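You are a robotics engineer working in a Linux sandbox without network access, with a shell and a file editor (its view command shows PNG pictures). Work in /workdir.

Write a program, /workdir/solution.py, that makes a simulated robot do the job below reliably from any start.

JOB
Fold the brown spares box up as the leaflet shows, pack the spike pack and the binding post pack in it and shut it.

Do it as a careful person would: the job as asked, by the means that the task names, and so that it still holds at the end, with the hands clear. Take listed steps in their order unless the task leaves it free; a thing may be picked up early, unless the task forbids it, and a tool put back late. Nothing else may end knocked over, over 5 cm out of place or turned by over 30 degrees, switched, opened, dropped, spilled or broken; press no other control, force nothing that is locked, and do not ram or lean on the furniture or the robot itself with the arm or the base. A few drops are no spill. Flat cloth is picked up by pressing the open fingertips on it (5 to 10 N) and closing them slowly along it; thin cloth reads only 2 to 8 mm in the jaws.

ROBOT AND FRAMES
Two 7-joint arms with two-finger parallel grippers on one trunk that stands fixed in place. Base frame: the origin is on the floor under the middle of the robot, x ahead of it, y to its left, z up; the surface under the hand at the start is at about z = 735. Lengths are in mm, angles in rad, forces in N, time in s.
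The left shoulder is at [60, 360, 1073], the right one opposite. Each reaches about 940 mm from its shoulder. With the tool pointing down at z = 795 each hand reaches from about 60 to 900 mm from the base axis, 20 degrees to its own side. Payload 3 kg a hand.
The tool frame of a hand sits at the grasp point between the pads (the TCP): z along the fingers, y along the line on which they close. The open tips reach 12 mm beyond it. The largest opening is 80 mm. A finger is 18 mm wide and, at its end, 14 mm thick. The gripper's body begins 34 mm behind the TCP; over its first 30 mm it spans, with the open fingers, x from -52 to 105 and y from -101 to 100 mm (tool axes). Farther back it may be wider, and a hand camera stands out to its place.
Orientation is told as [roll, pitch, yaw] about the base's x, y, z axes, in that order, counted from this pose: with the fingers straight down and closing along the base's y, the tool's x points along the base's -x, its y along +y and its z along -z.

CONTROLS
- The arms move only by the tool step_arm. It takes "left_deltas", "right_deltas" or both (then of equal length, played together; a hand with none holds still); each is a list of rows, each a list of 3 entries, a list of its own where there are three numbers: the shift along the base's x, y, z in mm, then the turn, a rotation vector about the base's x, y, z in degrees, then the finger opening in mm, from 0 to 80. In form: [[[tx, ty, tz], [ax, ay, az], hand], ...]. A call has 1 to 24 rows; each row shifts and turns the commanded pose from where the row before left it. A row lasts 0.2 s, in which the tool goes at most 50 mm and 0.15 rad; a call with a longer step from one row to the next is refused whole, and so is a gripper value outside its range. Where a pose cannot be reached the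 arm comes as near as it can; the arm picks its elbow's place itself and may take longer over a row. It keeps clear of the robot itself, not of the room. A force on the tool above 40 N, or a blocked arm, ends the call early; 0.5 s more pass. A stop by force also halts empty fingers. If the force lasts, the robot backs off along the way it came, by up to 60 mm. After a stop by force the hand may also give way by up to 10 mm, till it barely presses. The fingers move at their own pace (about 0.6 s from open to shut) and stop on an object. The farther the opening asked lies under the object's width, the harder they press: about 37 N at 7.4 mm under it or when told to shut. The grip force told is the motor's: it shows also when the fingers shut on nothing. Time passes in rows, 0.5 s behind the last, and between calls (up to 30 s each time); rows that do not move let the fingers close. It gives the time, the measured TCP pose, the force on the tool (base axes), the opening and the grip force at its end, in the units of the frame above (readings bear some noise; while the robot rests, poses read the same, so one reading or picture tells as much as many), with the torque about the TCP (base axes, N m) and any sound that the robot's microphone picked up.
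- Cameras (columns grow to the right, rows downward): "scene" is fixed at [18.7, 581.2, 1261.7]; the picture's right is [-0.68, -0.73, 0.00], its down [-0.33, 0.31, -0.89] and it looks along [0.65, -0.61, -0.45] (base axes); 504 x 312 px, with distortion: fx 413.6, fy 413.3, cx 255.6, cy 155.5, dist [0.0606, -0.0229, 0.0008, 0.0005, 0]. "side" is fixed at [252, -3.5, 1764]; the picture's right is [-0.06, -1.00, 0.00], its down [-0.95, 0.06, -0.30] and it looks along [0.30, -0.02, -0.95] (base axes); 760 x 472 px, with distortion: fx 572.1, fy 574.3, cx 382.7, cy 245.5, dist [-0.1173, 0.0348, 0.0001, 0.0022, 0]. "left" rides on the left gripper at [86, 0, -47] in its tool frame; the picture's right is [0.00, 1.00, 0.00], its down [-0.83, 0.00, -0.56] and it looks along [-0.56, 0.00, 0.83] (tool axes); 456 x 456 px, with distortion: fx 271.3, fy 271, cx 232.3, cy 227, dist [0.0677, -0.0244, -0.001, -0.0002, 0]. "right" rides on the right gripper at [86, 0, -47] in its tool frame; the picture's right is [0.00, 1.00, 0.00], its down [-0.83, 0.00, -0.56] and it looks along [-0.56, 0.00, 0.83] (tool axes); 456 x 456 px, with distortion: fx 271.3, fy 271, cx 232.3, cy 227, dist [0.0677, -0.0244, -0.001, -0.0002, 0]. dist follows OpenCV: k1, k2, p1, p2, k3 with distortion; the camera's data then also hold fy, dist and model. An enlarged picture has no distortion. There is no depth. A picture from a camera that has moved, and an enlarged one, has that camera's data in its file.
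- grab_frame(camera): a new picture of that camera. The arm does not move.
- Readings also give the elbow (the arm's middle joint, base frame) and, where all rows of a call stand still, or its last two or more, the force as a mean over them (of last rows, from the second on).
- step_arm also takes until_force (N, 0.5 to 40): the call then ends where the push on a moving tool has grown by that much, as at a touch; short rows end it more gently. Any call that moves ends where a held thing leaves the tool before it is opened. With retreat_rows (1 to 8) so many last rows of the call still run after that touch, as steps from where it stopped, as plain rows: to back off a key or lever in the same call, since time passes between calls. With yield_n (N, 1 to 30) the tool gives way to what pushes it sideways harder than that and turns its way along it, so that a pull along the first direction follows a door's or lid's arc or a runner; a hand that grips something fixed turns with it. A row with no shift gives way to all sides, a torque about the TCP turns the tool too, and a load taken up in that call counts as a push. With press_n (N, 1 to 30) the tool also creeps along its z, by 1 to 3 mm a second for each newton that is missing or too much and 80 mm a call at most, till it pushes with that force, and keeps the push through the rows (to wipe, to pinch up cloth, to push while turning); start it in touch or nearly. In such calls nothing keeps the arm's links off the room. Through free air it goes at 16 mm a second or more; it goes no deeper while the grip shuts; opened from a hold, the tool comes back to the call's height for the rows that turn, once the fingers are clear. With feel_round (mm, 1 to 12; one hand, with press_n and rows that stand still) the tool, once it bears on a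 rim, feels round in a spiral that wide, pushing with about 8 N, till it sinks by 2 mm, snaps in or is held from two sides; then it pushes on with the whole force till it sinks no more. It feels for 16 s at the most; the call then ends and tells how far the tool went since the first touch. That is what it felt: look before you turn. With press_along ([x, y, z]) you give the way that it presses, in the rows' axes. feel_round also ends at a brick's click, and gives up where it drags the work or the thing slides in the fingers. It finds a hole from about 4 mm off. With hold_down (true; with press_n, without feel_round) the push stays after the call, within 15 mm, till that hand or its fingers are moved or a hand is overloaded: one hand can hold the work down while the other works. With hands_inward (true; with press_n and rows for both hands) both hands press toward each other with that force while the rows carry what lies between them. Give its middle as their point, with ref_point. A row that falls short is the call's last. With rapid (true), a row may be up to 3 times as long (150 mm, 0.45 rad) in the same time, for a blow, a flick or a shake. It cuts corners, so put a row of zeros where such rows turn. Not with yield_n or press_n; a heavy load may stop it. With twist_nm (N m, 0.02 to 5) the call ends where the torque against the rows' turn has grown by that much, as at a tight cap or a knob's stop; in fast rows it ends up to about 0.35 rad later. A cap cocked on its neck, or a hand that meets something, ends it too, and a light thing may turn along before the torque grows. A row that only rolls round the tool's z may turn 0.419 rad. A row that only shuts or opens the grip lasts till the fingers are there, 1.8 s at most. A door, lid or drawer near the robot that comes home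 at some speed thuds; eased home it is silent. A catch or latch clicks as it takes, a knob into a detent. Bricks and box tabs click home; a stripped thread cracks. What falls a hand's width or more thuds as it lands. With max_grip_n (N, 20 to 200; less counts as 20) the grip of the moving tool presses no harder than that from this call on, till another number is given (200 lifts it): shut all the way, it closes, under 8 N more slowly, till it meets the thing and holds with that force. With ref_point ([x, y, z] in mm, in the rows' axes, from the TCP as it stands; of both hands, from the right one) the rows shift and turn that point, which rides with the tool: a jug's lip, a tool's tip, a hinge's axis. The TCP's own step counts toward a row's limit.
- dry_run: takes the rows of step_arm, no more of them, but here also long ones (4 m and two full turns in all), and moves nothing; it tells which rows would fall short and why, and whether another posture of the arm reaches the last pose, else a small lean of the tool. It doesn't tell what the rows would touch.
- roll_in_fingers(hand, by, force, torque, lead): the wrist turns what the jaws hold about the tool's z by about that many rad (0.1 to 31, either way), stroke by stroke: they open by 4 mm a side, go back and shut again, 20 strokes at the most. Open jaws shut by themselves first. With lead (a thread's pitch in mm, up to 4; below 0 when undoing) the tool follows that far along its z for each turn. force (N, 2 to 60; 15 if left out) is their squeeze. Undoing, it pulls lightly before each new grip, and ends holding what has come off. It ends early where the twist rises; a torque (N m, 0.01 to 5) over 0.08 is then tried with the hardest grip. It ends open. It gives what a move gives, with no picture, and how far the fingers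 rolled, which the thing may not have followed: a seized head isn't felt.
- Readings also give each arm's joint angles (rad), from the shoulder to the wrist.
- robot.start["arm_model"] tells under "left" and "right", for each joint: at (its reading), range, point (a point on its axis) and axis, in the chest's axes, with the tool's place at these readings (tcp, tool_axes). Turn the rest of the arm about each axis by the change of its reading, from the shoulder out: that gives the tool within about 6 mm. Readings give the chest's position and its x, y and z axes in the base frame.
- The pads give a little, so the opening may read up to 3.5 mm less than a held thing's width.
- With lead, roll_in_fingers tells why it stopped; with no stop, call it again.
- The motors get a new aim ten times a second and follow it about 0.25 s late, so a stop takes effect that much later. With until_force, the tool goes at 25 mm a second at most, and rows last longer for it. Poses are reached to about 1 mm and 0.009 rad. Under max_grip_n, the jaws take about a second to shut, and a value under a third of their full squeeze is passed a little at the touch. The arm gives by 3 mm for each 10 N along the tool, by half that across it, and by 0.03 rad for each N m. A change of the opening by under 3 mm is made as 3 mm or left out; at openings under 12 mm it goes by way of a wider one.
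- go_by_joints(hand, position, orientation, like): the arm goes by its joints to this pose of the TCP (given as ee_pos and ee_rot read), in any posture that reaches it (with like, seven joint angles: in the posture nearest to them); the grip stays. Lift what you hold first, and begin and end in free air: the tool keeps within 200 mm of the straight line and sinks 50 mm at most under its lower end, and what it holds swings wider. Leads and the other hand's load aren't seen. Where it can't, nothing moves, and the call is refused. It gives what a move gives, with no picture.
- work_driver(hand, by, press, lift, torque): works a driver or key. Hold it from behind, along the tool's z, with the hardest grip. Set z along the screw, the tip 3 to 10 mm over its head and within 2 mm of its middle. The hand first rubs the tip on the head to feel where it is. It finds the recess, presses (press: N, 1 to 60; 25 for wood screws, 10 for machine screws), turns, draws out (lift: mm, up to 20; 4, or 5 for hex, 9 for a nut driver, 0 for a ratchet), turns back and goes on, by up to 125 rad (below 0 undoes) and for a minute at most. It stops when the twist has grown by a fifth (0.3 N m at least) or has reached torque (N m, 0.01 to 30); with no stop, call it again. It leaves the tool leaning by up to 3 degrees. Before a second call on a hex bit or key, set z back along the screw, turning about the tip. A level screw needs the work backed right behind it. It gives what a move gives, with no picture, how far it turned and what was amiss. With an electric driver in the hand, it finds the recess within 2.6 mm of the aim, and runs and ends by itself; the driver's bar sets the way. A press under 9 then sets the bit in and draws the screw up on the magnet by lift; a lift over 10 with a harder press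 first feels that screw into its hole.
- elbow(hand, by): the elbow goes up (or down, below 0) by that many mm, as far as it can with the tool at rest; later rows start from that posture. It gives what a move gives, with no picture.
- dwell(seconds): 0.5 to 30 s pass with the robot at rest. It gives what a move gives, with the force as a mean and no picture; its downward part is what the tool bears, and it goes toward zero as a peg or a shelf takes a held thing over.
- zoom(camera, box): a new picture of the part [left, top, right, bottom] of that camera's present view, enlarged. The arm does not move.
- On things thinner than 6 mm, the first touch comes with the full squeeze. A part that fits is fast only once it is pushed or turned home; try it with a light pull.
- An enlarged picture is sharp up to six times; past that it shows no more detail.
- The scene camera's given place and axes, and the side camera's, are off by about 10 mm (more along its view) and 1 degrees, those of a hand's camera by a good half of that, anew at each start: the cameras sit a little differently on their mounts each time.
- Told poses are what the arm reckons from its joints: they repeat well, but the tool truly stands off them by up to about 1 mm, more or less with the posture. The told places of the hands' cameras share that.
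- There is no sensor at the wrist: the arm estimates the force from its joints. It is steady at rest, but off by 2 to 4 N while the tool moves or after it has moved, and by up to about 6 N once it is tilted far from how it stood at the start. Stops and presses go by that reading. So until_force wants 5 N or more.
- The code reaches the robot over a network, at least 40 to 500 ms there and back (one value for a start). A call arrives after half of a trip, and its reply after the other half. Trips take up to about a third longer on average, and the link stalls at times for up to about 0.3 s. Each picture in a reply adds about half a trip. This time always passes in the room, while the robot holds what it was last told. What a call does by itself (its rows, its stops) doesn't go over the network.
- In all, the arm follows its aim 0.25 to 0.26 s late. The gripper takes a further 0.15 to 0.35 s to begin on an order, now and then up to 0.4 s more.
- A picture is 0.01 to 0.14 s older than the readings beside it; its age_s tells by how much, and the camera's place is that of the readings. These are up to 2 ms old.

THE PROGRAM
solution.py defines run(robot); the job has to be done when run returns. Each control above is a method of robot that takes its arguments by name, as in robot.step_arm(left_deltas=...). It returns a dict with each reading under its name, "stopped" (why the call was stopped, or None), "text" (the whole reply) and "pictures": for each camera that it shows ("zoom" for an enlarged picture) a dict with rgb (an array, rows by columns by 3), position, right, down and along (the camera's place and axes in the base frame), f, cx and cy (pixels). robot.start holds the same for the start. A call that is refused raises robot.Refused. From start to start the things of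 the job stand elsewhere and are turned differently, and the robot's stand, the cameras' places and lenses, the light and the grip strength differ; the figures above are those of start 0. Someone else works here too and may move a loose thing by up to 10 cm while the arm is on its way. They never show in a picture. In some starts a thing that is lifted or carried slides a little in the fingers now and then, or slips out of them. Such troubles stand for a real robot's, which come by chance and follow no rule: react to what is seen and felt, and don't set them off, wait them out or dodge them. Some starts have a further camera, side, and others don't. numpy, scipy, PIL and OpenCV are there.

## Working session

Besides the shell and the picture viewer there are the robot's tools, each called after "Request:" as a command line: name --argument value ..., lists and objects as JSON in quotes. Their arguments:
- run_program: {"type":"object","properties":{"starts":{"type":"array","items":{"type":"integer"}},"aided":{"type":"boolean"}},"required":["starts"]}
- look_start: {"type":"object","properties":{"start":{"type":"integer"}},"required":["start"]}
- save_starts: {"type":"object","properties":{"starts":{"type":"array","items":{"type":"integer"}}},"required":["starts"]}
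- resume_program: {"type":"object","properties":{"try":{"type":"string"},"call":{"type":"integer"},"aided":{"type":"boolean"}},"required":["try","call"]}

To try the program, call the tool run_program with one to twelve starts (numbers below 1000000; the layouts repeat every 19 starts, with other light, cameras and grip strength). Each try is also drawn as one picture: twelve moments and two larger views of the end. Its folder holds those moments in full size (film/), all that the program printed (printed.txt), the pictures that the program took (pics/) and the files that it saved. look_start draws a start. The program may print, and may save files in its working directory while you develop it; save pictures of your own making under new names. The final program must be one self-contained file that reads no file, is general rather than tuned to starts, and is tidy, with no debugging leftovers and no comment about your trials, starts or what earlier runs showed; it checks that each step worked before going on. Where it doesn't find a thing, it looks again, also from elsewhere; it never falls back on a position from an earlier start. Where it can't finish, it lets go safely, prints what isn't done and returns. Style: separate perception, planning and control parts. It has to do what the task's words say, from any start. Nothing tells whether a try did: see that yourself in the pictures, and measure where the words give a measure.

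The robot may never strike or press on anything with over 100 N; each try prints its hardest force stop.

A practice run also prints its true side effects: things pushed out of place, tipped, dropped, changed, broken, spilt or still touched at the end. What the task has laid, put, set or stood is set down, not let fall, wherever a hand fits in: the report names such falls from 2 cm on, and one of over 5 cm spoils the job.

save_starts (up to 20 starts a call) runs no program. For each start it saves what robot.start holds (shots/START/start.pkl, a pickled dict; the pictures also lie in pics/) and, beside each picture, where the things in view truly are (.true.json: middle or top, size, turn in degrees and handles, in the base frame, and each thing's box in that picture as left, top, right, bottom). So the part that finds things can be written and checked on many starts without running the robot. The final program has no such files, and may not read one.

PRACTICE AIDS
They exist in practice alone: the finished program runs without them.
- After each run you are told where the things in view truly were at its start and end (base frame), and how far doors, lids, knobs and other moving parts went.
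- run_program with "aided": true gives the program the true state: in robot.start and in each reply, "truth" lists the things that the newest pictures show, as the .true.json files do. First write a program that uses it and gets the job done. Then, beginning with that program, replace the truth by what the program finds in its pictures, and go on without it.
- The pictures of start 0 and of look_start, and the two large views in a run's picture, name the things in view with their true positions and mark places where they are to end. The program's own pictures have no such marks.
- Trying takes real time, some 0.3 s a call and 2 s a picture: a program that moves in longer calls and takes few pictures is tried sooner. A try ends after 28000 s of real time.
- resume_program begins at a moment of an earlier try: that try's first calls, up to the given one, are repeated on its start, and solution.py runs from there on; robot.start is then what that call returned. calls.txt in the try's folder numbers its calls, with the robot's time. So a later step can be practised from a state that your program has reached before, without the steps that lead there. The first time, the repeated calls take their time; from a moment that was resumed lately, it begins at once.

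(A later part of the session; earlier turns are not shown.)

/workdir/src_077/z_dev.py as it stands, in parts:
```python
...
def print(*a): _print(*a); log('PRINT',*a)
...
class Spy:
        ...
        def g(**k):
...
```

```bash
cd /workdir && cat src/a_model.py && cat src/b_see.py
```

```text
"""Fold the brown spares box up, pack the spike pack and the binding post pack in it, and shut it.

Parts: geometry, the model of the box, perception (hand cameras), planning (poses and paths),
control (rows for the arms) and the job (steps, each checked by a look or by feel).

Box frame: origin in the middle of the box's floor, on the bench; Y toward the front wall, Z up.
Lengths are in mm, angles in degrees, forces in N.
"""
import itertools
import math
import re
from collections import namedtuple
from contextlib import suppress
from functools import partial

import cv2
import numpy as np
from scipy.optimize import least_squares
from scipy.spatial.transform import Rotation

# ======================================================================== geometry

HANDS = ('left', 'right')
BENCH_Z = 735.0
SHOULDER = {'left': (60.0, 360.0), 'right': (60.0, -360.0)}
DOWN = np.diag([-1.0, 1.0, -1.0])
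UP = np.array([0.0, 0.0, 1.0])
TIP = 12.0
FINGER_HALF_WIDTH = 9.0


def vec(*values):
    return np.array(values, float)


def sin(degrees):
    return math.sin(math.radians(degrees))


def cos(degrees):
    return math.cos(math.radians(degrees))


def wrap(degrees, period=360.0):
    return (degrees + period / 2) % period - period / 2


def rot(axis, degrees):
    axis = np.eye(3)['xyz'.index(axis)] if isinstance(axis, str) else np.asarray(axis, float)
    return cv2.Rodrigues(axis / np.linalg.norm(axis) * math.radians(degrees))[0]


Pose = namedtuple('Pose', 'position axes grip', defaults=(None, None, None))


class Place(namedtuple('Place', 'x y yaw')):
    """Where a thing lies on the bench."""

    @property
    def axes(self):
        return rot('z', self.yaw)

    @property
    def origin(self):
        return vec(self.x, self.y, BENCH_Z)

    def to_base(self, points):
        return np.asarray(points, float) @ self.axes.T + self.origin

    def from_base(self, points):
        return (np.asarray(points, float) - self.origin) @ self.axes

    def carry(self, pose):
        """A tool pose that is given in this frame, in the base frame."""
        return Pose(None if pose.position is None else self.to_base(pose.position),
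                    None if pose.axes is None else self.axes @ pose.axes, pose.grip)

    def toward(self, other, share):
        return Place(*(vec(*self) + share * (vec(*other) - vec(*self))))


BASE = Place(0.0, 0.0, 0.0)


def rectangle(x0, x1, y0, y1):
    return [(x0, y0), (x1, y0), (x1, y1), (x0, y1)]


def cuboid(xs, ys, zs):
    return np.array(list(itertools.product(xs, ys, zs)), float)


# ======================================================================== the box and the packs

CARD = 3.0
SIDE_X, FRONT_Y, BACK_Y, EAR_Y, WING_X = 91.5, 86.7, -86.0, 83.0, 87.0
WALL, WALL_TOP, INNER_WALL, LID, FLAP, WING = 51.3, 7.0, 48.3, 163.0, 43.0, 43.6
LID_Y = -137.0
FLAP_Y = LID_Y - LID
PACK_SIZE = {'binding post pack': (78.0, 48.0, 22.0), 'spike pack': (70.0, 44.0, 22.0)}

Panel = namedtuple('Panel', 'parent hinge outward outlines')


def side_name(sx):
    return 'far side' if sx > 0 else 'near side'


def ear_name(sx, sy):
    return ('far' if sx > 0 else 'near') + (' front ear' if sy > 0 else ' back ear')


def wing_name(sx):
    return 'far wing' if sx > 0 else 'near wing'


def make_panels():
    """The flat blank: convex outlines, each panel hinged on one that is listed before it."""
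    top_y = FRONT_Y + WALL
    inner_y = top_y + WALL_TOP
    end_y = inner_y + INNER_WALL
    panels = {
        'floor': Panel(None, None, None, [rectangle(-SIDE_X, SIDE_X, BACK_Y, FRONT_Y)]),
        'front wall': Panel('floor', (0, FRONT_Y), (0, 1), [rectangle(-93, 93, FRONT_Y, top_y)]),
        'wall top': Panel('front wall', (0, top_y), (0, 1), [rectangle(-89, 89, top_y, inner_y)]),
        'inner wall': Panel('wall top', (0, inner_y), (0, 1), [rectangle(-86, 86, inner_y, end_y),
                                                               rectangle(34, 67, end_y, end_y + 3),
                                                               rectangle(-67, -34, end_y, end_y + 3)]),
        'back wall': Panel('floor', (0, BACK_Y), (0, -1), [rectangle(-92, 92, LID_Y, BACK_Y)]),
        'lid': Panel('back wall', (0, LID_Y), (0, -1), [rectangle(-88, 88, FLAP_Y, LID_Y)]),
        'flap': Panel('lid', (0, FLAP_Y), (0, -1),
                      [[(-82.5, FLAP_Y), (82.5, FLAP_Y), (70.5, FLAP_Y - FLAP), (-70.5, FLAP_Y - FLAP)]]),
    }
    ear = [(95, EAR_Y), (140.5, EAR_Y), (140.5, 122), (131.5, 143), (95, 143)]
    wing = [(WING_X, -145), (97, -147), (105, -152), (114, -163), (123, -177), (WING_X + WING, -192),
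            (WING_X + WING, -279), (WING_X, -295)]
    for sx in (1, -1):
        panels[side_name(sx)] = Panel('floor', (sx * SIDE_X, 0), (sx, 0),
                                      [rectangle(sx * SIDE_X, sx * (SIDE_X + WALL), -84, 84)])
        panels[wing_name(sx)] = Panel('lid', (sx * WING_X, 0), (sx, 0), [[(sx * x, y) for x, y in wing]])
        for sy in (1, -1):
            panels[ear_name(sx, sy)] = Panel(side_name(sx), (0, sy * EAR_Y), (0, sy),
                                             [[(sx * x, sy * y) for x, y in ear]])
    return panels


PANELS = make_panels()
CREASES = [name for name in PANELS if name != 'floor']


def panel_frames(folds):
    """For each panel the turn and shift that take it from the flat blank to these crease angles."""
    frames = {'floor': (np.eye(3), np.zeros(3))}
    for name in CREASES:
        panel = PANELS[name]
        turn = rot((panel.outward[1], -panel.outward[0], 0), folds[name])
        hinge = vec(*panel.hinge, CARD / 2)
        axes, shift = frames[panel.parent]
        frames[name] = (axes @ turn, axes @ (hinge - turn @ hinge) + shift)
    return frames


def panel_solids(place, folds):
    """The corners of each convex piece of card, in the base frame."""
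    for name, (axes, shift) in panel_frames(folds).items():
        for outline in PANELS[name].outlines:
            corners = vec(*[(x, y, z) for x, y in outline for z in (0, CARD)])
            yield place.to_base(corners @ axes.T + shift)


def make_rim_samples(spacing=4.0):
    """Points on both rims of every panel: panel number, point, direction of the rim, the two faces' normals."""
    rows = []
    for number, panel in enumerate(PANELS.values()):
        for outline in panel.outlines:
            corners = vec(*[(x, y, 0) for x, y in outline])
            for a, b in zip(corners, np.roll(corners, -1, axis=0)):
                length = np.linalg.norm(b - a)
                along = (b - a) / length
                cut = np.cross(along, UP)
                cut *= np.sign(cut @ (a - corners.mean(axis=0)))
                for s, face in itertools.product(np.arange(3.0, length - 2.9, spacing), (0, 1)):
                    rows.append((number, a + s * along + face * CARD * UP, along, cut, (2 * face - 1) * UP))
    return [np.array(column) for column in zip(*rows)]


RIM_PANEL, RIM_POINT, RIM_ALONG, RIM_CUT, RIM_FACE = make_rim_samples()


def rim_frames(place, folds, which):
    """The turn and shift, into the base frame, of the rim samples with these numbers."""
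    frames = panel_frames(folds)
    axes = place.axes @ np.array([frames[name][0] for name in PANELS])
    shifts = place.to_base([frames[name][1] for name in PANELS])
    return axes[RIM_PANEL[which]], shifts[RIM_PANEL[which]]


def turned(axes, vectors):
    return np.einsum('nij,nj->ni', axes, vectors)


def rim_points(place, folds, which):
    axes, shifts = rim_frames(place, folds, which)
    return turned(axes, RIM_POINT[which]) + shifts


# ======================================================================== perception

MAP_CELL = 4.0
MAP_X = np.arange(200.0, 1000.0, MAP_CELL)
MAP_Y = np.arange(-720.0, 620.0, MAP_CELL)


def hand_solids(opening, with_camera):
    """Boxes that cover a hand and its wrist, in the tool frame."""
    half = opening / 2
    solids = [cuboid((-33, 33), (-103, 103), (-115, -33)), cuboid((-54, -24), (-22, 22), (-80, -41)),
              cuboid((-62, 62), (-62, 62), (-330, -115))]
    for sign in (1, -1):
        solids += [cuboid((-12, 12), (sign * (half - 2), sign * (half + 18)), (-8, TIP + 2)),
                   cuboid((-13, 13), (sign * (half - 2), sign * (half + 30)), (-35, -8))]
    return solids + ([cuboid((30, 108), (-24, 24), (-115, -31))] if with_camera else [])


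class Camera:
    """What is learned about a hand camera: the error of its mount, the colour of grey in it and how warm card looks."""

    def __init__(self):
        self.mount = np.zeros(6)
        self.cast = None
        self.card_tone = 0.55

    def learn_cast(self, views):
        """The bench is the least warm of the large plain areas."""
        tones = np.vstack([view.tones[view.clear & (view.rgb[..., 1] > 50)] for view in views])
        plain = tones[np.abs(tones[:, 1]) < 0.3]
        self.cast = np.percentile(plain, 8, axis=0)
        for _ in range(3):
            self.cast = np.median(plain[np.abs(plain[:, 1] - self.cast[1]) < 0.06], axis=0)

    def learn_colours(self, views, box_solids):
        self.learn_cast(views)
        tones = np.concatenate([view.tones[view.clear & view.draw(box_solids), 1] for view in views])
        if len(tones):
            self.card_tone = float(np.clip(np.median(tones) - self.cast[1], 0.4, 0.65))
        for view in views:
            view.classify()


class View:
    """One picture of a hand camera, freed of distortion and split into colours."""

    def __init__(self, camera, picture, robot_solids):
        self.camera = camera
        self.focal = vec(picture['f'], picture.get('fy', picture['f']))
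        self.centre = vec(picture['cx'], picture['cy'])
        self.told_position = np.asarray(picture['position'], float)
        self.told_axes = np.column_stack([picture['right'], picture['down'], picture['along']])
        self.shape = picture['rgb'].shape[:2]
        matrix = vec((self.focal[0], 0, self.centre[0]), (0, self.focal[1], self.centre[1]), (0, 0, 1))
        maps = cv2.initUndistortRectifyMap(matrix, np.asarray(picture.get('dist', np.zeros(5)), float), None,
                                           matrix, self.shape[::-1], cv2.CV_32FC1)
        self.rgb = cv2.remap(picture['rgb'].astype(np.float32), *maps, cv2.INTER_LINEAR)
        logs = np.log(cv2.GaussianBlur(self.rgb, (0, 0), 0.7) + 4)
        self.tones = logs[..., :1] - logs[..., 1:]
        inside = (maps[0] > 1) & (maps[0] < self.shape[1] - 2) & (maps[1] > 1) & (maps[1] < self.shape[0] - 2)
        self.clear = inside & ~self.draw(robot_solids)
        if camera.cast is None:
            camera.learn_cast([self])
        self.classify()

    def classify(self):
        redness, tone = np.moveaxis(self.tones - self.camera.cast, 2, 0)
        self.warmth = self.rgb[..., 0] - self.rgb[..., 2] * math.exp(self.camera.cast[1])
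        self.card = (tone > 0.71 * self.camera.card_tone) & (redness < np.minimum(0.6 * tone + 0.1, 1.0))
        self.bench = (np.abs(tone) < 0.15) & (np.abs(redness) < 0.1) & self.clear
        self.pack = {'binding post pack': (redness > np.clip(0.7 * tone, 0.45, 1.1)) & self.clear,
                     'spike pack': (redness < -0.3) & (tone < 0.3 + redness / 2) & self.clear}

    def pose(self, mount=None):
        mount = self.camera.mount if mount is None else mount
        return (self.told_position + self.told_axes @ mount[:3],
                self.told_axes @ cv2.Rodrigues(np.radians(mount[3:]))[0])

    def local(self, points, mount=None):
        position, axes = self.pose(mount)
        return (points - position) @ axes

    def pixels(self, local):
        return self.centre + self.focal * local[..., :2] / np.maximum(local[..., 2:], 1.0)

    def project(self, points, mount=None):
        return self.pixels(self.local(points, mount))

    def on_level(self, pixels, z):
        """Where the rays through these pixels meet a level plane."""
        position, axes = self.pose()
        rays = np.column_stack([(pixels - self.centre) / self.focal, np.ones(len(pixels))]) @ axes.T
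        return position + rays * ((z - position[2]) / np.minimum(rays[:, 2:], -1e-3))

    def draw(self, solids, near=8.0):
        """The pixels that these convex solids cover."""
        mask = np.zeros(self.shape, np.uint8)
        for solid in solids:
            local = self.local(solid)
            front, behind = local[local[:, 2] > near], local[local[:, 2] <= near]
            if len(front) == 0:
                continue
            cuts = [a + (b - a) * (near - a[2]) / (b[2] - a[2]) for a in front for b in behind]
            pixels = self.pixels(np.vstack([front] + cuts))
            cv2.fillConvexPoly(mask, cv2.convexHull(np.round(pixels * 16).astype(np.int32)), 1, shift=4)
        return mask > 0

    @staticmethod
    def sample(image, pixels):
        pixels = pixels.astype(np.float32)
        return cv2.remap(image.astype(np.float32), pixels[..., 0], pixels[..., 1], cv2.INTER_LINEAR)

    def from_above(self, mask):
        """A mask laid onto the map of the bench; rows go along x."""
        cells = np.stack(np.meshgrid(MAP_X, MAP_Y, [BENCH_Z], indexing='ij'), axis=-1)[:, :, 0]
        local = self.local(cells)
        return (self.sample(mask, self.pixels(local)) > 0.5) & (local[..., 2] > 20)


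Matches = namedtuple('Matches', 'view which normal pixel expected')


def match_outline(view, place, folds, reach):
    """Find the edge of the card near each point of the outline that the model shows in this view."""
    which = np.arange(len(RIM_POINT))
    axes, shifts = rim_frames(place, folds, which)
    points = turned(axes, RIM_POINT) + shifts
    sight = view.pose()[0] - points
    cut, face = turned(axes, RIM_CUT), turned(axes, RIM_FACE)
    local = view.local(points)
    pixel = view.pixels(local)
    tangent = view.project(points + turned(axes, RIM_ALONG)) - pixel
    length = np.linalg.norm(tangent, axis=1) + 1e-9
    normal = np.column_stack([tangent[:, 1], -tangent[:, 0]]) / length[:, None]
    normal *= np.sign(np.sum(normal * (view.project(points + cut + face) - pixel), axis=1))[:, None]
    on_outline = (np.sum(sight * cut, axis=1) > 0) != (np.sum(sight * face, axis=1) > 0)
    keep = on_outline & (local[:, 2] > 30) & (length > 0.25) & np.all((pixel > 4) & (pixel < view.shape[0] - 5), axis=1)
    which, pixel, normal = which[keep], pixel[keep], normal[keep]
    if len(which) == 0:
        return Matches(view, which, normal, pixel, 0)

    def profile(image, steps):
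        return view.sample(image, pixel[:, None] + normal[:, None] * np.asarray(steps, float)[:, None])

    covered = view.draw(panel_solids(place, folds))
    keep = ((profile(covered, (2, 3, 4, 5)).max(axis=1) < 0.5) & (profile(covered, (-3, -2)).min(axis=1) > 0.5)
            & (profile(view.clear, (-4, 0, 4)).min(axis=1) > 0.9))
    steps = np.arange(-reach - 3, reach + 4)
    card, warmth, clear = (profile(image, steps) for image in (view.card, view.warmth, view.clear))
    at = np.arange(3, len(steps) - 3)
    is_edge = ((card[:, at - 2] > 0.5) & (card[:, at - 3] > 0.5) & (card[:, at + 2] < 0.5) & (card[:, at + 3] < 0.5)
               & (clear[:, at + 3] > 0.9))
    drop = np.where(is_edge, warmth[:, at - 1] - warmth[:, at + 1], 0) / (1 + (steps[at] / (1.5 * reach)) ** 2)
    best = at[drop.argmax(axis=1)]
    window = np.take_along_axis(warmth, best[:, None] + np.arange(-3, 4), axis=1)
    inner, outer = window[:, :2].mean(axis=1), window[:, -2:].mean(axis=1)
    share = np.clip((window[:, 2:5] - outer[:, None]) / np.maximum(inner - outer, 1)[:, None], -0.1, 1.1)
    offset = steps[best] + share.sum(axis=1) - 1.5
    found = keep & (drop.max(axis=1) > 0) & (inner - outer > 6)
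    return Matches(view, which[found], normal[found], (pixel + normal * offset[:, None])[found], int(keep.sum()))


class BoxEstimate:
    """The place of the box and the angles of its creases, kept up to date from pictures."""

    def __init__(self):
        self.place = None
        self.folds = dict.fromkeys(CREASES, 0.0)
        self.doubt = dict.fromkeys(CREASES, 0.0)

    def solids(self):
        return list(panel_solids(self.place, self.folds))

    def expect(self, name, angle, doubt=3.0):
        self.folds[name], self.doubt[name] = angle, doubt

    def trust(self, doubt):
        """The creases folded so far have been measured and will stay much as they are."""
        self.doubt = {name: min(old, doubt) for name, old in self.doubt.items()}

    def fit(self, views, reaches=(14, 7, 4, 3), cameras=()):
        """Fit the place, the folded creases and the mounts of these cameras to the outline; tell the share that fits."""
        loose = [name for name in CREASES if self.doubt[name] > 0]
        prior = vec(*self.place, *[self.folds[name] for name in loose], *[0] * 6 * len(cameras))
        spread = vec(30, 30, 10, *[self.doubt[name] for name in loose], *(6, 6, 8, 0.8, 0.8, 0.8) * len(cameras))
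        state = np.concatenate([prior[:3 + len(loose)]] + [camera.mount for camera in cameras])

        def unpack(x):
            mounts = dict(zip(cameras, x[3 + len(loose):].reshape(-1, 6)))
            return Place(*x[:3]), {**self.folds, **dict(zip(loose, x[3:]))}, mounts

        def misses(x):
            place, folds, mounts = unpack(x)
            return np.concatenate([np.sum(m.normal * (m.view.project(rim_points(place, folds, m.which),
                                                                     mounts.get(m.view.camera)) - m.pixel), axis=1)
                                   for m in matches])

        for reach in reaches:
            matches = [match_outline(view, *unpack(state)[:2], reach) for view in views]
            if sum(len(m.which) for m in matches) < 25:
                return 0.0
            for scale in (reach / 2, reach / 4, reach / 6):
                miss = misses(state)
                slopes = np.column_stack([(misses(state + 0.01 * e) - miss) / 0.01 for e in np.eye(len(state))])
                weighted = slopes.T / (1 + (miss / scale) ** 2)
                state = state - np.linalg.solve(weighted @ slopes + np.diag(spread ** -2.0),
                                                weighted @ miss + (state - prior) / spread ** 2)
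            for camera, mount in unpack(state)[2].items():
                camera.mount = mount
        self.place, self.folds, _ = unpack(state)
        return float(np.sum(np.abs(misses(state)) < 1.2) / max(sum(m.expected for m in matches), 60))

    def search(self, views, yaws):
        """Set the place to where the model's outline best covers the card seen anywhere on the bench."""
        card = np.any([view.from_above(view.card & view.clear) for view in views], axis=0)
        other = np.any([view.from_above(~view.card & view.clear) for view in views], axis=0)
        seen = np.where(other, -1, card).astype(np.float32)
        eye = np.mean([view.pose()[0] for view in views], axis=0)
        here = self.place or Place(eye[0], eye[1], 0)
        half, best = 105, -np.inf
        for yaw in yaws:
            shape = np.zeros((2 * half + 1,) * 2, np.uint8)
            for solid in panel_solids(here._replace(yaw=yaw), self.folds):
                shadow = eye + (solid - eye) * (eye[2] - BENCH_Z) / np.maximum(eye[2] - solid[:, 2:], 30)
                cells = (shadow - here.origin)[:, 1::-1] / MAP_CELL + half
                cv2.fillConvexPoly(shape, cv2.convexHull(np.round(cells).astype(np.int32)), 1)
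            pattern = 2.0 * shape - cv2.dilate(shape, np.ones((13, 13), np.uint8))
            score = cv2.filter2D(seen, -1, pattern.astype(np.float32), borderType=cv2.BORDER_CONSTANT)
            if score.max() > best:
                best = score.max()
                i, j = np.unravel_index(score.argmax(), score.shape)
                self.place = Place(MAP_X[i], MAP_Y[j], yaw)

    def mismatch(self, views, folds):
        """How many pixels disagree with the model at these crease angles."""
        solids = list(panel_solids(self.place, {**self.folds, **folds}))
        return sum(np.count_nonzero((view.draw(solids) != view.card) & view.clear) for view in views)

    def choose(self, views, options):
        """Take that set of crease angles which explains the pictures best."""
        self.folds.update(min(options, key=lambda folds: self.mismatch(views, folds)))


Sighting = namedtuple('Sighting', 'place miss')


def find_pack(view, name, floor=0.0):
    """Where a pack lies flat, this high over the bench, and by how many mm its outline misses; None if not seen."""
    length, width, height = PACK_SIZE[name]
    corners = cuboid((-length / 2, length / 2), (-width / 2, width / 2), (floor, floor + height))
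    directions = vec(*[(cos(a), sin(a)) for a in range(0, 360, 10)]).T
    mask = cv2.morphologyEx(view.pack[name].astype(np.uint8), cv2.MORPH_OPEN, np.ones((2, 2), np.uint8), anchor=(0, 0))
    mask &= view.pack[name]
    gap = int(view.focal[0] * 16 / (view.pose()[0][2] - BENCH_Z)) | 1
    count, labels = cv2.connectedComponents(cv2.dilate(mask, np.ones((gap, gap), np.uint8)))
    found = []
    for label in range(1, count):
        pixels = np.argwhere((labels == label) & (mask > 0))[:, ::-1].astype(float)
        if len(pixels) < 80:
            continue
        reach = (pixels @ directions).max(axis=0)
        x, y, _ = view.on_level(pixels.mean(axis=0, keepdims=True), BENCH_Z + floor + height)[0]

        def misses(place):
            return (view.project(Place(*place).to_base(corners)) @ directions).max(axis=0) - reach

        fit = min((least_squares(misses, (x, y, yaw), loss='soft_l1') for yaw in (0, 45, 90, 135)),
                  key=lambda result: result.cost)
        place = Place(*fit.x[:2], wrap(fit.x[2], 180))
        miss = np.mean(np.abs(fit.fun)) * math.dist(view.pose()[0], place.origin) / view.focal[0]
        covered = view.draw([place.to_base(corners)])
        if miss < 7.5 and np.mean(mask[covered]) > 0.35 and np.mean(view.clear[covered]) > 0.97:
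            found.append(Sighting(place, float(miss)))
    return min(found, key=lambda item: item.miss, default=None)


class Bench:
    """The front edge of the bench, and the things on it that are neither the box nor a pack."""

    def __init__(self, views, box_solids):
        bare = np.any([view.from_above(view.bench) for view in views], axis=0)
        seen = np.any([view.from_above(view.clear & ~view.card) for view in views], axis=0)
        middle = np.abs(MAP_Y) < 400
        share = bare[:, middle].sum(axis=1) / np.maximum(seen[:, middle].sum(axis=1), 30)
        span = 12
        rises = [share[i:i + span].mean() - share[max(i - span, 0):i].mean() for i in range(1, len(share) - span)]
        self.edge = float(MAP_X[1 + int(np.argmax(rises))] - MAP_CELL / 2)
        covered = np.zeros_like(bare)
        for view in views:
            known = view.draw(box_solids) | np.any(list(view.pack.values()), axis=0)
            known = cv2.dilate(known.astype(np.uint8), np.ones((21, 21), np.uint8)) > 0
            covered |= view.from_above(view.clear & ~view.bench & ~known)
        things = covered & ~bare & (MAP_X > self.edge + 20)[:, None]
        things = cv2.morphologyEx(things.astype(np.uint8), cv2.MORPH_OPEN, np.ones((4, 4), np.uint8))
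        self.distance = cv2.distanceTransform(1 - things, cv2.DIST_L2, 5) * MAP_CELL

    def room(self, points):
        """How far each of these points is from the nearest thing."""
        cells = np.round((points - (MAP_X[0], MAP_Y[0])) / MAP_CELL).astype(int)
        return self.distance[tuple(np.clip(cells, 0, np.array(self.distance.shape) - 1).T)]
```

```bash
cd /workdir && python3 fb2.py 077 && cat sm.py && cat sh.py && cat ed.py
```

```text
FS ok  6 z 2.2±0.3 tilt -1.4±0.2 H 8.0±2.0 N 15.5±1.6 Nout 1.5±2.7 dw 0.9±0.6 g 12.5±2.0 rest 18.0±2.0 pad 141.9±0.4
FS SLIP 15 z 2.1±0.4 tilt -1.4±0.2 H 10.2±1.7 N 15.7±1.2 Nout -1.2±2.4 dw 0.9±1.0 g 11.2±1.6 rest 4.7±4.4 pad 141.8±0.5
NS ok  9 z 1.8±0.2 tilt -2.1±0.3 H 8.8±1.8 N 14.6±2.6 Nout -0.6±2.0 dw 0.9±0.7 g 12.4±2.8 rest 15.9±0.6 pad 142.2±0.5
NS SLIP 4 z 1.8±0.2 tilt -1.9±0.1 H 6.5±1.3 N 13.3±3.3 Nout 2.5±3.4 dw 1.1±0.6 g 10.3±1.7 rest 8.0±3.0 pad 142.2±0.4
IW ok  12 z 1.8±0.4 tilt -1.8±0.1 H 9.5±1.7 N 17.2±1.2 Nout 4.2±2.7 dw 1.1±0.8 g 11.5±1.3 rest 4.2±0.8 pad 193.2±0.5
FL ok  11 z 1.8±0.3 tilt -2.0±0.1 H 10.1±1.9 N 16.1±1.7 Nout 1.4±2.6 dw 0.7±0.7 g 12.8±1.5 rest 12.5±0.5 pad 342.9±0.5
FL SLIP 1 z 1.9±0.0 tilt -2.0±0.0 H 10.9±0.0 N 16.8±0.0 Nout 2.3±0.0 dw 0.5±0.0 g 11.1±0.0 rest 9.0±0.0 pad 343.2±0.0
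NWG ok  12 z 1.8±0.2 tilt -2.1±0.1 H 7.9±1.8 N 13.0±1.5 Nout 1.4±4.0 dw 1.3±0.7 g 10.9±1.7 rest 12.8±0.6 pad 129.7±0.5
NWG SLIP 2 z 1.9±0.2 tilt -2.1±0.1 H 3.9±1.2 N 12.7±0.0 Nout 4.7±1.6 dw 3.0±1.6 g 5.8±1.9 rest 0.0±0.0 pad 129.9±0.1
FWG ok  8 z 2.0±0.3 tilt -1.6±0.2 H 8.4±1.3 N 14.9±1.4 Nout -0.4±2.8 dw 0.9±0.7 g 12.1±1.7 rest 13.1±0.8 pad 129.4±0.5
FWG SLIP 4 z 1.9±0.1 tilt -1.6±0.1 H 9.0±1.6 N 16.8±1.0 Nout -0.8±0.9 dw 0.6±0.1 g 13.6±0.9 rest 8.8±1.5 pad 129.3±0.4
077_114 37 z2.2 tilt-1.5 H7 N15 Nout-2 dw1.2 g11 ok1 rest17 pad141.3 pre0
077_115 70 z2.1 tilt-1.6 H9 N14 Nout1 dw1.1 g14 ok1 rest17 pad141.8 pre0
077_116 67 z2.0 tilt-1.6 H10 N16 Nout-4 dw0.3 g10 ok0 rest0 pad141.0 pre0
077_116 81 z2.0 tilt-1.5 H8 N15 Nout1 dw0.3 g11 ok0 rest0 pad141.3 pre0
077_116 95 z1.9 tilt-1.5 H9 N17 Nout2 dw0.2 g8 ok0 rest0 pad141.8 pre0
077_116 109 z1.7 tilt-1.5 H11 N18 Nout1 dw0.2 g11 ok0 rest0 pad141.1 pre0
077_116 123 z1.7 tilt-1.5 H9 N14 Nout1 dw0.2 g12 ok1 rest17 pad141.6 pre2
077_117 36 z2.3 tilt-1.4 H10 N17 Nout1 dw0.4 g13 ok0 rest5 pad141.9 pre0
077_117 50 z2.3 tilt-1.3 H8 N15 Nout-0 dw0.4 g10 ok1 rest22 pad141.9 pre6
077_119 89 z2.2 tilt-1.4 H11 N15 Nout-0 dw0.5 g14 ok0 rest4 pad142.1 pre0
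077_119 103 z2.2 tilt-1.3 H10 N16 Nout0 dw0.1 g15 ok0 rest9 pad141.3 pre5
077_122 53 z2.2 tilt-1.7 H4 N19 Nout6 dw0.5 g11 ok1 rest16 pad142.4 pre0
077_123 53 z1.9 tilt-1.3 H10 N14 Nout-0 dw2.2 g11 ok0 rest0 pad141.9 pre0
077_123 67 z1.8 tilt-1.5 H14 N15 Nout-5 dw2.8 g10 ok0 rest9 pad141.9 pre0
077_124 53 z2.1 tilt-1.5 H9 N15 Nout1 dw0.2 g12 ok0 rest11 pad141.9 pre0
077_126 68 z2.8 tilt-1.4 H13 N14 Nout-5 dw2.6 g10 ok0 rest0 pad142.9 pre0
077_126 82 z3.1 tilt-0.8 H11 N16 Nout0 dw2.2 g12 ok0 rest3 pad142.1 pre0
077_126 96 z2.8 tilt-1.0 H11 N16 Nout4 dw1.9 g16 ok1 rest19 pad142.4 pre4
077_127 54 z1.7 tilt-1.8 H10 N15 Nout-3 dw0.3 g12 ok0 rest9 pad141.8 pre0
077_129 53 z2.1 tilt-1.5 H10 N16 Nout-4 dw0.4 g10 ok0 rest9 pad141.8 pre0
077_25 52 z1.9 tilt-1.6 H8 N18 Nout-1 dw0.1 g9 ok0 rest11 pad141.9 pre0
import sys,re,glob
# python3 sm.py RUNPREFIX : per start, calls per step, prints, first bends, worst look errors
for d in sorted(glob.glob(f'/workdir/runs/{sys.argv[1]}*'),key=lambda p:int(p.split('start')[-1])):
    try: L=open(d+'/log.txt').read().split('\n')
    except FileNotFoundError: continue
    st=[(int(m.group(1)),int(m.group(2))) for l in L if (m:=re.match(r'==== (\d) .* call (\d+)',l))]
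    last=[int(m.group(1)) for l in L if (m:=re.match(r'\s*\[(\d+)\]',l))][-1]
    ns=[n for _,n in st]+[last]
    print(d.split('/')[-1],' '.join(f'{i}:{b-a}' for (i,a),b in zip(st,ns[1:])),'|',[l for l in L if '| box' in l][-1].split('|',1)[1].replace('~','=')[:150].replace('=',''))
    n=0
    for l in L:
        if m:=re.match(r'\s*\[(\d+)\]',l): n=m.group(1)
        if l.startswith('PRINT') and 'DONE' not in l or 'out of reach' in l or 'left the tool' in l: print('    ',n,re.sub(r'\(the readings.*|; the commanded.*|the force on the tool|approached as far as the arm can','',l.strip())[:130])
        if (m:=re.search(r'LOOK .* err (\S+) (\S+) (\S+) q',l)) and (max(abs(float(m.group(1))),abs(float(m.group(2))))>4.5 or abs(float(m.group(3)))>1.5): print('    ',l.strip()[:70])
import sys,re,glob
# python3 sh.py run from to [nolook]
d=glob.glob(f'/workdir/runs/{sys.argv[1]}')[0]; a,b=int(sys.argv[2]),int(sys.argv[3]); keep=sys.argv[4].split(',') if len(sys.argv)>4 else None
n=0
for ln in open(d+'/log.txt'):
    m=re.match(r'\s*\[(\d+)\]',ln)
    if m: n=int(m.group(1))
    if a<=n<=b:
        ln=ln.strip()
        if keep is not None: ln=re.sub(r' (FS|NS|FF|NF|FB|NB|FW|WT|IW|BW|LID|FL|FWG|NWG)[=~]?-?\d+(/-?\d+)?',lambda m:m.group(0) if m.group(1) in keep else '',ln)
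        print(ln.replace('the force on the tool passed its limit at','').replace('(the readings are from after the stop); the commanded pose is now the measured one','')[:170])
def sub(p,pairs):
    p='/workdir/src/'+p; s=open(p).read()
    for a,b in pairs:
        assert s.count(a)==1,(p,a,s.count(a))
        s=s.replace(a,b)
    open(p,'w').write(s)
def between(p,a,b,new):
    p='/workdir/src/'+p; s=open(p).read(); i=s.index(a); j=s.index(b,i) if b else len(s); open(p,'w').write(s[:i]+new+s[j:])
```

```bash
cd /workdir && cat fb.py; for r in 068 070 074 075; do echo == $r; python3 fb.py $r | tail -12; done; ls runs | tail -50 | tr '\n' ' '
```

```text
import sys,re,glob
# first bends: force and pose when squeezed, at the top, box slide, rest angle
for d in sorted(glob.glob(f'/workdir/runs/{sys.argv[1]}*'),key=lambda p:int(p.split('start')[-1])):
    L=[l for l in open(d+'/log.txt') if '| box' in l]
    R=[]
    for l in L:
        m=re.match(r'\s*\[(\d+)\] \d+s ([LR])\((\S+?),(\S+?),(\S+?)\) F(\S+?),(\S+?),(\S+?) w(\d+) g(\d+) \|(.*)\| box (\S+) (\S+) (\S+)',l)
        if m: R.append((int(m[1]),m[2],*map(float,m.groups()[2:10]),dict((k,int(v)) for k,v in re.findall(r'(\w+)[=~](-?\d+)',m[11])),*map(float,m.groups()[11:])))
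    out=[]
    for i in range(2,len(R)-2):
        a,b,c,e=R[i-1],R[i],R[i+1],R[i+2]
        if b[4]<6 and a[4]<6 and 50<b[8]<70 and c[4]>9 and b[7]>5 and a[7]>5:
            k={(True,False):'FS',(False,False):'NS',(True,True):'FWG',(False,True):'NWG'}[(b[2]>0,b[3]<-100)] if abs(b[2])>50 else ('FL' if b[3]<0 else 'IW')
            ax=5 if abs(b[2])>50 else 6
            sl=((c[11]-a[11])**2+(c[12]-a[12])**2)**.5
            out.append(f'{k:3s}[{b[0]}] z{b[4]:.1f} H{abs(b[ax]):.0f} N{b[7]:.0f} g{b[9]:.0f} > H{abs(c[ax]):.0f} N{c[7]:.0f} g{c[9]:.0f} top{c[10].get(k,0)} rest{e[10].get(k,0)} slide{sl:.0f}')
    print(d.split('/')[-1]); print('\n'.join('   '+o for o in out))
== 068
   NS [74] z2.2 H10 N14 g11 > H10 N11 g4 top39 rest15 slide2
   IW [163] z1.8 H10 N20 g13 > H11 N15 g7 top19 rest4 slide0
   FL [228] z2.2 H12 N16 g16 > H14 N16 g9 top33 rest12 slide3
   NWG[255] z2.1 H10 N14 g14 > H10 N12 g7 top35 rest13 slide0
   FWG[276] z2.4 H8 N14 g15 > H12 N13 g6 top35 rest13 slide0
068_start10
   FS [57] z2.2 H5 N16 g15 > H9 N15 g6 top40 rest16 slide2
   NS [78] z1.7 H13 N15 g7 > H12 N14 g6 top39 rest15 slide2
   IW [167] z2.0 H11 N19 g15 > H11 N17 g9 top20 rest5 slide0
   FL [232] z2.0 H10 N15 g15 > H11 N14 g5 top33 rest12 slide1
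   NWG[259] z1.9 H12 N14 g12 > H11 N10 g6 top34 rest13 slide0
   FWG[280] z2.1 H5 N15 g12 > H9 N14 g7 top35 rest13 slide0
== 070
   IW [183] z2.1 H9 N18 g10 > H10 N16 g10 top20 rest5 slide0
   FL [254] z1.9 H7 N17 g10 > H10 N13 g8 top32 rest12 slide1
   NWG[282] z1.8 H9 N12 g10 > H10 N8 g6 top34 rest12 slide0
   FWG[303] z1.8 H6 N15 g10 > H11 N9 g8 top34 rest13 slide0
070_start15
   FS [60] z1.7 H10 N18 g11 > H5 N12 g0 top11 rest11 slide2
   NS [82] z1.7 H10 N13 g3 > H6 N7 g0 top0 rest0 slide3
   NS [97] z1.6 H8 N21 g7 > H5 N7 g0 top7 rest7 slide2
   IW [187] z1.9 H11 N18 g12 > H17 N14 g0 top15 rest0 slide3
   IW [207] z2.2 H11 N20 g10 > H14 N16 g9 top16 rest4 slide1
   FL [273] z1.9 H9 N18 g5 > H13 N12 g8 top33 rest12 slide2
   NWG[301] z1.8 H6 N14 g8 > H6 N7 g0 top0 rest0 slide1
== 074
   FL [260] z1.4 H10 N16 g12 > H11 N13 g8 top34 rest13 slide2
   NWG[287] z1.5 H8 N13 g10 > H10 N11 g7 top35 rest13 slide0
   FWG[308] z1.6 H7 N16 g12 > H9 N10 g0 top7 rest7 slide0
074_start37
   FS [54] z1.7 H7 N17 g10 > H12 N12 g4 top38 rest15 slide3
   NS [75] z1.7 H8 N15 g12 > H7 N12 g0 top10 rest10 slide7
   IW [164] z1.9 H9 N16 g10 > H12 N12 g0 top0 rest0 slide3
   IW [184] z1.8 H11 N19 g12 > H12 N12 g0 top0 rest0 slide3
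   IW [204] z1.6 H11 N19 g7 > H10 N16 g9 top18 rest4 slide0
   FL [273] z2.0 H11 N15 g12 > H15 N12 g0 top9 rest9 slide3
   NWG[301] z1.8 H8 N14 g12 > H12 N14 g4 top32 rest12 slide1
   FWG[322] z1.7 H6 N17 g10 > H8 N14 g7 top36 rest14 slide0
== 075
075_start19

064_start6 065_start0 065_start4 065_start6 066_start0 066_start1 066_start4 066_start6 067_start1 067_start2 067_start3 067_start5 068_start1 068_start10 068_start7 068_start8 068_start9 069_start2 069_start6 069_start7 070_start11 070_start12 070_start13 070_start14 070_start15 070_start7 071_start15 072_start15 073_start15 074_start11 074_start19 074_start23 074_start25 074_start35 074_start36 074_start37 075_start19 076_start19 077_start114 077_start115 077_start116 077_start117 077_start119 077_start122 077_start123 077_start124 077_start126 077_start127 077_start129 077_start25 
```

```bash
cd /workdir && python3 sh.py 077_start116 55 132 FS,NS | cut -c1-150
```

```text
[55] 75s L(-0,141,171.1) F-0,1,-1 w80 g0 R(4,-224,191.0) F1,-0,-0 w80 g0 |  | box 539 -15 -0.8 z1
[57] LOOK lr at 538 -14 -0.9 err -1.2 0.6 -0.1 q 0.91
pack 57 bindi [468. 292.  79.] miss 6.9 ([467.0, 288.0, 746.0], 71.0)
[57] end of step at 538 -14 -0.9 err -1.2 0.6 -0.1 q
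==== 2 fold the sides up call 57
[58] 77s L(-2,164,103.4) F2,0,-1 w70 g0 |  | box 539 -15 -0.8 z1
[59] LOOK l at 538 -15 -0.8 err -0.9 0.0 -0.0 q 0.90
[60] 79s L(-1,163,11.9) F-1,0,0 w70 g0 |  | box 539 -15 -0.8 z1
[61] 81s L(-2,163,3.4) F-5,2,20 w70 g0 |  | box 539 -15 -0.8 z1
[62] 84s R(117,20,98.1) F0,-1,-1 w65 g0 |  | box 539 -15 -0.8 z1
[63] LOOK r at 538 -13 -1.0 err -1.5 1.7 -0.2 q 0.97
[64] 86s R(115,22,10.2) F-1,-1,-1 w62 g0 |  | box 539 -15 -0.8 z1
[65] 88s R(110,20,2.2) F3,-0,-0 w62 g1 |  | box 539 -15 -0.8
[66] 89s R(110,20,2.1) F11,1,15 w62 g1 |  | box 539 -15 -0.8
[67] 96s R(110,20,2.0) F9,-2,15 w62 g10 |  | box 539 -15 -0.8
[68] 100s R(101,20,19.5) F9,-3,13 w52 g0 |  | box 539 -15 -0.8
[69] 102s R(115,20,26.4) F1,1,-1 w51 g0 |  | box 539 -15 -0.8
[70] 104s R(115,20,26.6) F2,1,-0 w76 g0 |  | box 539 -15 -0.8
[71] 106s R(116,21,69.7) F0,0,-1 w65 g0 |  | box 539 -15 -0.8
[72] LOOK r at 538 -13 -1.0 err -1.5 2.0 -0.2 q 0.93 FS-1/0
[73] 107s R(115,20,109.6) F1,-1,-2 w65 g0 |  | box 539 -15 -0.8 z1
[74] 109s R(-2,-223,189.6) F0,-1,-1 w80 g0 |  | box 539 -15 -0.8 z1
[75] LOOK r at 538 -13 -0.9 err -1.5 1.4 -0.1 q 0.95 0.95 FS1/0
[76] 112s R(116,21,100.4) F0,0,0 w65 g0 |  | box 539 -15 -0.8 z1
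[77] LOOK r at 538 -13 -1.1 err -1.4 1.8 -0.3 q 0.96 FS-1/0
[78] 114s R(115,21,8.4) F0,0,-0 w62 g0 |  | box 539 -15 -0.8 z1
[79] 116s R(110,21,2.8) F3,0,0 w63 g2 |  | box 539 -15 -0.8
[80] 117s R(110,21,2.1) F7,-1,14 w63 g2 |  | box 539 -15 -0.8
[81] 124s R(110,21,2.0) F8,-1,15 w63 g11 |  | box 539 -15 -0.8
[82] 128s R(100,20,19.2) F6,-1,11 w50 g0 |  | box 539 -15 -0.8
[83] 130s R(115,21,26.8) F0,-1,-1 w53 g0 |  | box 539 -15 -0.8
[84] 132s R(115,20,27.1) F1,-0,-1 w77 g0 |  | box 539 -15 -0.8 z1
[85] 133s R(116,21,69.8) F1,-0,-1 w65 g0 |  | box 539 -15 -0.8 z1
[86] LOOK r at 538 -13 -1.2 err -1.2 2.1 -0.4 q 0.96 FS-0/0
[87] 134s R(116,21,110.3) F1,0,-0 w65 g0 |  | box 539 -15 -0.8 z1
[88] 136s R(-3,-222,189.8) F2,-1,0 w80 g0 |  | box 539 -15 -0.8 z1
[89] LOOK r at 537 -14 -1.0 err -1.5 1.1 -0.2 q 0.96 0.96 FS0/0
[90] 139s R(116,20,100.2) F1,-1,0 w65 g0 |  | box 539 -15 -0.8 z1
[91] LOOK r at 537 -13 -1.2 err -1.5 1.9 -0.4 q 0.96 FS-1/0
[92] 141s R(115,21,10.3) F1,0,-0 w62 g0 |  | box 539 -15 -0.8 z1
[93] 143s R(111,20,2.1) F1,-1,0 w62 g0 |  | box 539 -15 -0.8
[94] 144s R(111,21,2.1) F11,0,16 w62 g0 |  | box 539 -15 -0.9
[95] 151s R(111,21,1.9) F9,0,17 w62 g8 |  | box 539 -15 -0.9
[96] 155s R(102,20,19.5) F8,1,14 w52 g0 |  | box 538 -15 -0.9
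[97] 157s R(115,20,26.1) F1,-0,-0 w52 g0 |  | box 538 -15 -0.9 z1
[98] 159s R(116,21,26.4) F2,0,0 w76 g0 |  | box 538 -15 -0.9
[99] 160s R(116,20,68.2) F-0,-1,-1 w65 g0 |  | box 538 -15 -0.9 z1
[100] LOOK r at 537 -12 -1.3 err -1.4 2.3 -0.4 q 0.96 FS-0/0
[101] 161s R(116,21,110.6) F1,-2,0 w65 g0 |  | box 538 -15 -0.9 z1
[102] 164s R(-2,-223,190.1) F0,-0,-1 w80 g0 |  | box 538 -15 -1.0 z1
[103] LOOK r at 537 -13 -1.1 err -1.3 1.4 -0.1 q 0.95 0.95 FS1/0
[104] 166s R(116,21,99.7) F1,-1,1 w65 g0 |  | box 538 -15 -0.9 z1
[105] LOOK r at 537 -13 -1.3 err -1.8 2.0 -0.4 q 0.94 FS-1/0
[106] 168s R(115,21,8.9) F1,-1,-1 w62 g0 |  | box 538 -15 -0.9 z1
[107] 170s R(110,21,1.8) F3,0,2 w62 g0 |  | box 538 -15 -0.9
[108] 172s R(110,21,1.9) F12,-0,17 w62 g1 |  | box 538 -15 -1.0
[109] 178s R(110,21,1.7) F11,-1,16 w62 g11 |  | box 538 -15 -1.1
[110] 182s R(101,21,19.2) F7,-2,12 w50 g0 |  | box 537 -15 -1.2
[111] 184s R(115,21,25.9) F0,-0,-0 w53 g0 |  | box 538 -15 -1.2 z1
[112] 186s R(116,22,26.5) F1,0,0 w76 g0 |  | box 538 -15 -1.2
[113] 187s R(116,21,68.9) F1,-0,-1 w66 g0 |  | box 538 -15 -1.1 z1
[114] LOOK r at 536 -12 -1.6 err -1.5 2.2 -0.4 q 0.97 FS1/1
[115] 189s R(116,21,109.4) F1,-0,-1 w66 g0 |  | box 538 -15 -1.1 z1
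[116] 191s R(-3,-223,190.4) F1,-1,-0 w80 g0 |  | box 538 -15 -1.2 z1
[117] LOOK r at 536 -13 -1.4 err -1.7 1.4 -0.2 q 0.94 0.94 FS2/1
[118] 194s R(117,20,100.8) F2,1,0 w66 g0 |  | box 538 -15 -1.1 z1
[119] LOOK r at 536 -13 -1.5 err -1.9 1.1 -0.4 q 0.97 FS1/1
[120] 196s R(114,20,8.6) F-1,-1,0 w63 g0 |  | box 538 -15 -1.1 z1
[121] 197s R(110,21,2.3) F3,0,0 w63 g2 | FS=2 | box 538 -15 -1.2 z1
[122] 199s R(110,21,1.9) F9,1,14 w63 g1 | FS=2 | box 538 -15 -1.2
[123] 205s R(110,21,1.7) F9,1,14 w63 g12 | FS=2 | box 537 -15 -1.3
[124] 209s R(106,20,20.8) F14,-1,12 w54 g3 | FS=42 | box 535 -15 -2.0
[125] 211s R(117,22,27.2) F0,-0,-1 w52 g0 | FS=17 | box 535 -15 -2.0 z1
[126] 213s R(117,22,26.9) F1,0,-1 w76 g0 | FS=17 | box 535 -15 -2.0 z1
[127] 215s R(118,22,69.9) F1,0,-1 w66 g0 | FS=17 | box 535 -15 -2.0 z1
[128] LOOK r at 533 -12 -2.3 err -1.6 2.3 -0.3 q 0.93 FS17/17
[129] 216s R(108,22,20.7) F0,-1,-0 w80 g0 | FS=17 | box 535 -14 -2.0 z1
[130] 222s R(73,22,40.1) F5,1,0 w80 g0 | FS=65 | box 534 -15 -2.1 z3
[131] 224s R(59,22,45.5) F4,1,-3 w80 g0 | FS=81 | box 534 -15 -2.1 z4
[132] 227s R(22,21,31.3) F3,-1,3 w80 g0 | FS=135 | box 534 -15 -2.1
```

```bash
cd /workdir && for r in 067 068 070 074 077; do echo == $r; python3 fb.py $r | python3 -c "
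import sys,re,collections
C=collections.defaultdict(list)
for l in sys.stdin:
    m=re.match(r'\s+(\w+)\s*\[\d+\] z(\S+) H(\d+) N(\d+) g(\d+) > H(\d+) N(\d+) g(\d+) top(-?\d+) rest(-?\d+)',l)
    if m: C[m[1]].append(('.' if int(m[8])>1 else m[10]))
for k,v in C.items(): print('  ',k,' '.join(v))
"; done; grep -n "WRIST_GIVE" -r src_* 2>/dev/null | head; ls -d src_*
```

```text
== 067
   FS 9 5 17 9 .
   NS . . . .
   IW . . . .
   FL . . . .
   NWG . 0 . . 9
   FWG . 4 . . .
== 068
   FS 12 0 3 7 . 10 14 .
   NS . . . . .
   IW . 0 2 . . .
   FL . . . . .
   NWG . 0 2 . 7 . . .
   FWG . 6 . . .
== 070
   FS 5 . . 0 11 4 . . 11
   NS 0 8 . . . . 0 7
   IW . . . . . 0 .
   FL . . . . . .
   NWG 8 . . . . 0
   FWG . . . 7 .
== 074
   FS . . . 10 5 . .
   NS . . 6 . 11 10
   IW . . . . . 0 0 .
   FL . . . . . 9
   NWG . . 6 . . .
   FWG 0 . 6 . 0 . 7 .
== 077
   FS 11 . . 0 0 0 0 . 5 . 4 9 . 0 9 11 0 3 . 9 9
   NS . . . 9 . 3 . . 9 . . .
   IW . . . . . . . . . . . .
   FL 9 . . . . . . . . . . .
   NWG . . . 0 . . 0 . . . . . . .
   FWG . 8 . . 9 7 . . 11 . . .
src_077/c_plan.py:14:WRIST_GIVE = 1.3
src_077/c_plan.py:148:        return Pose(position, crease.outer_pad(edge, span, tilt + WRIST_GIVE).axes, span - squeeze)
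src_077
```

```bash
cd /workdir && ls runs/069_start2; cat runs/069_start2/printed.txt | head -50; ls *.py | tr '\n' ' '; ls runs/069_start2/*.py 2>/dev/null
```

```text
calls.txt
film
film.png
log.txt
meta.pkl
pics
printed.txt
solution.py
state1.pkl
state2.pkl
build.py core.py ctx.py e.py ed.py fb.py fb2.py lay.py lib.py lib_aided.py mont.py off.py s7.py sh.py sm.py solution.py surv.py tones.py runs/069_start2/solution.py
```

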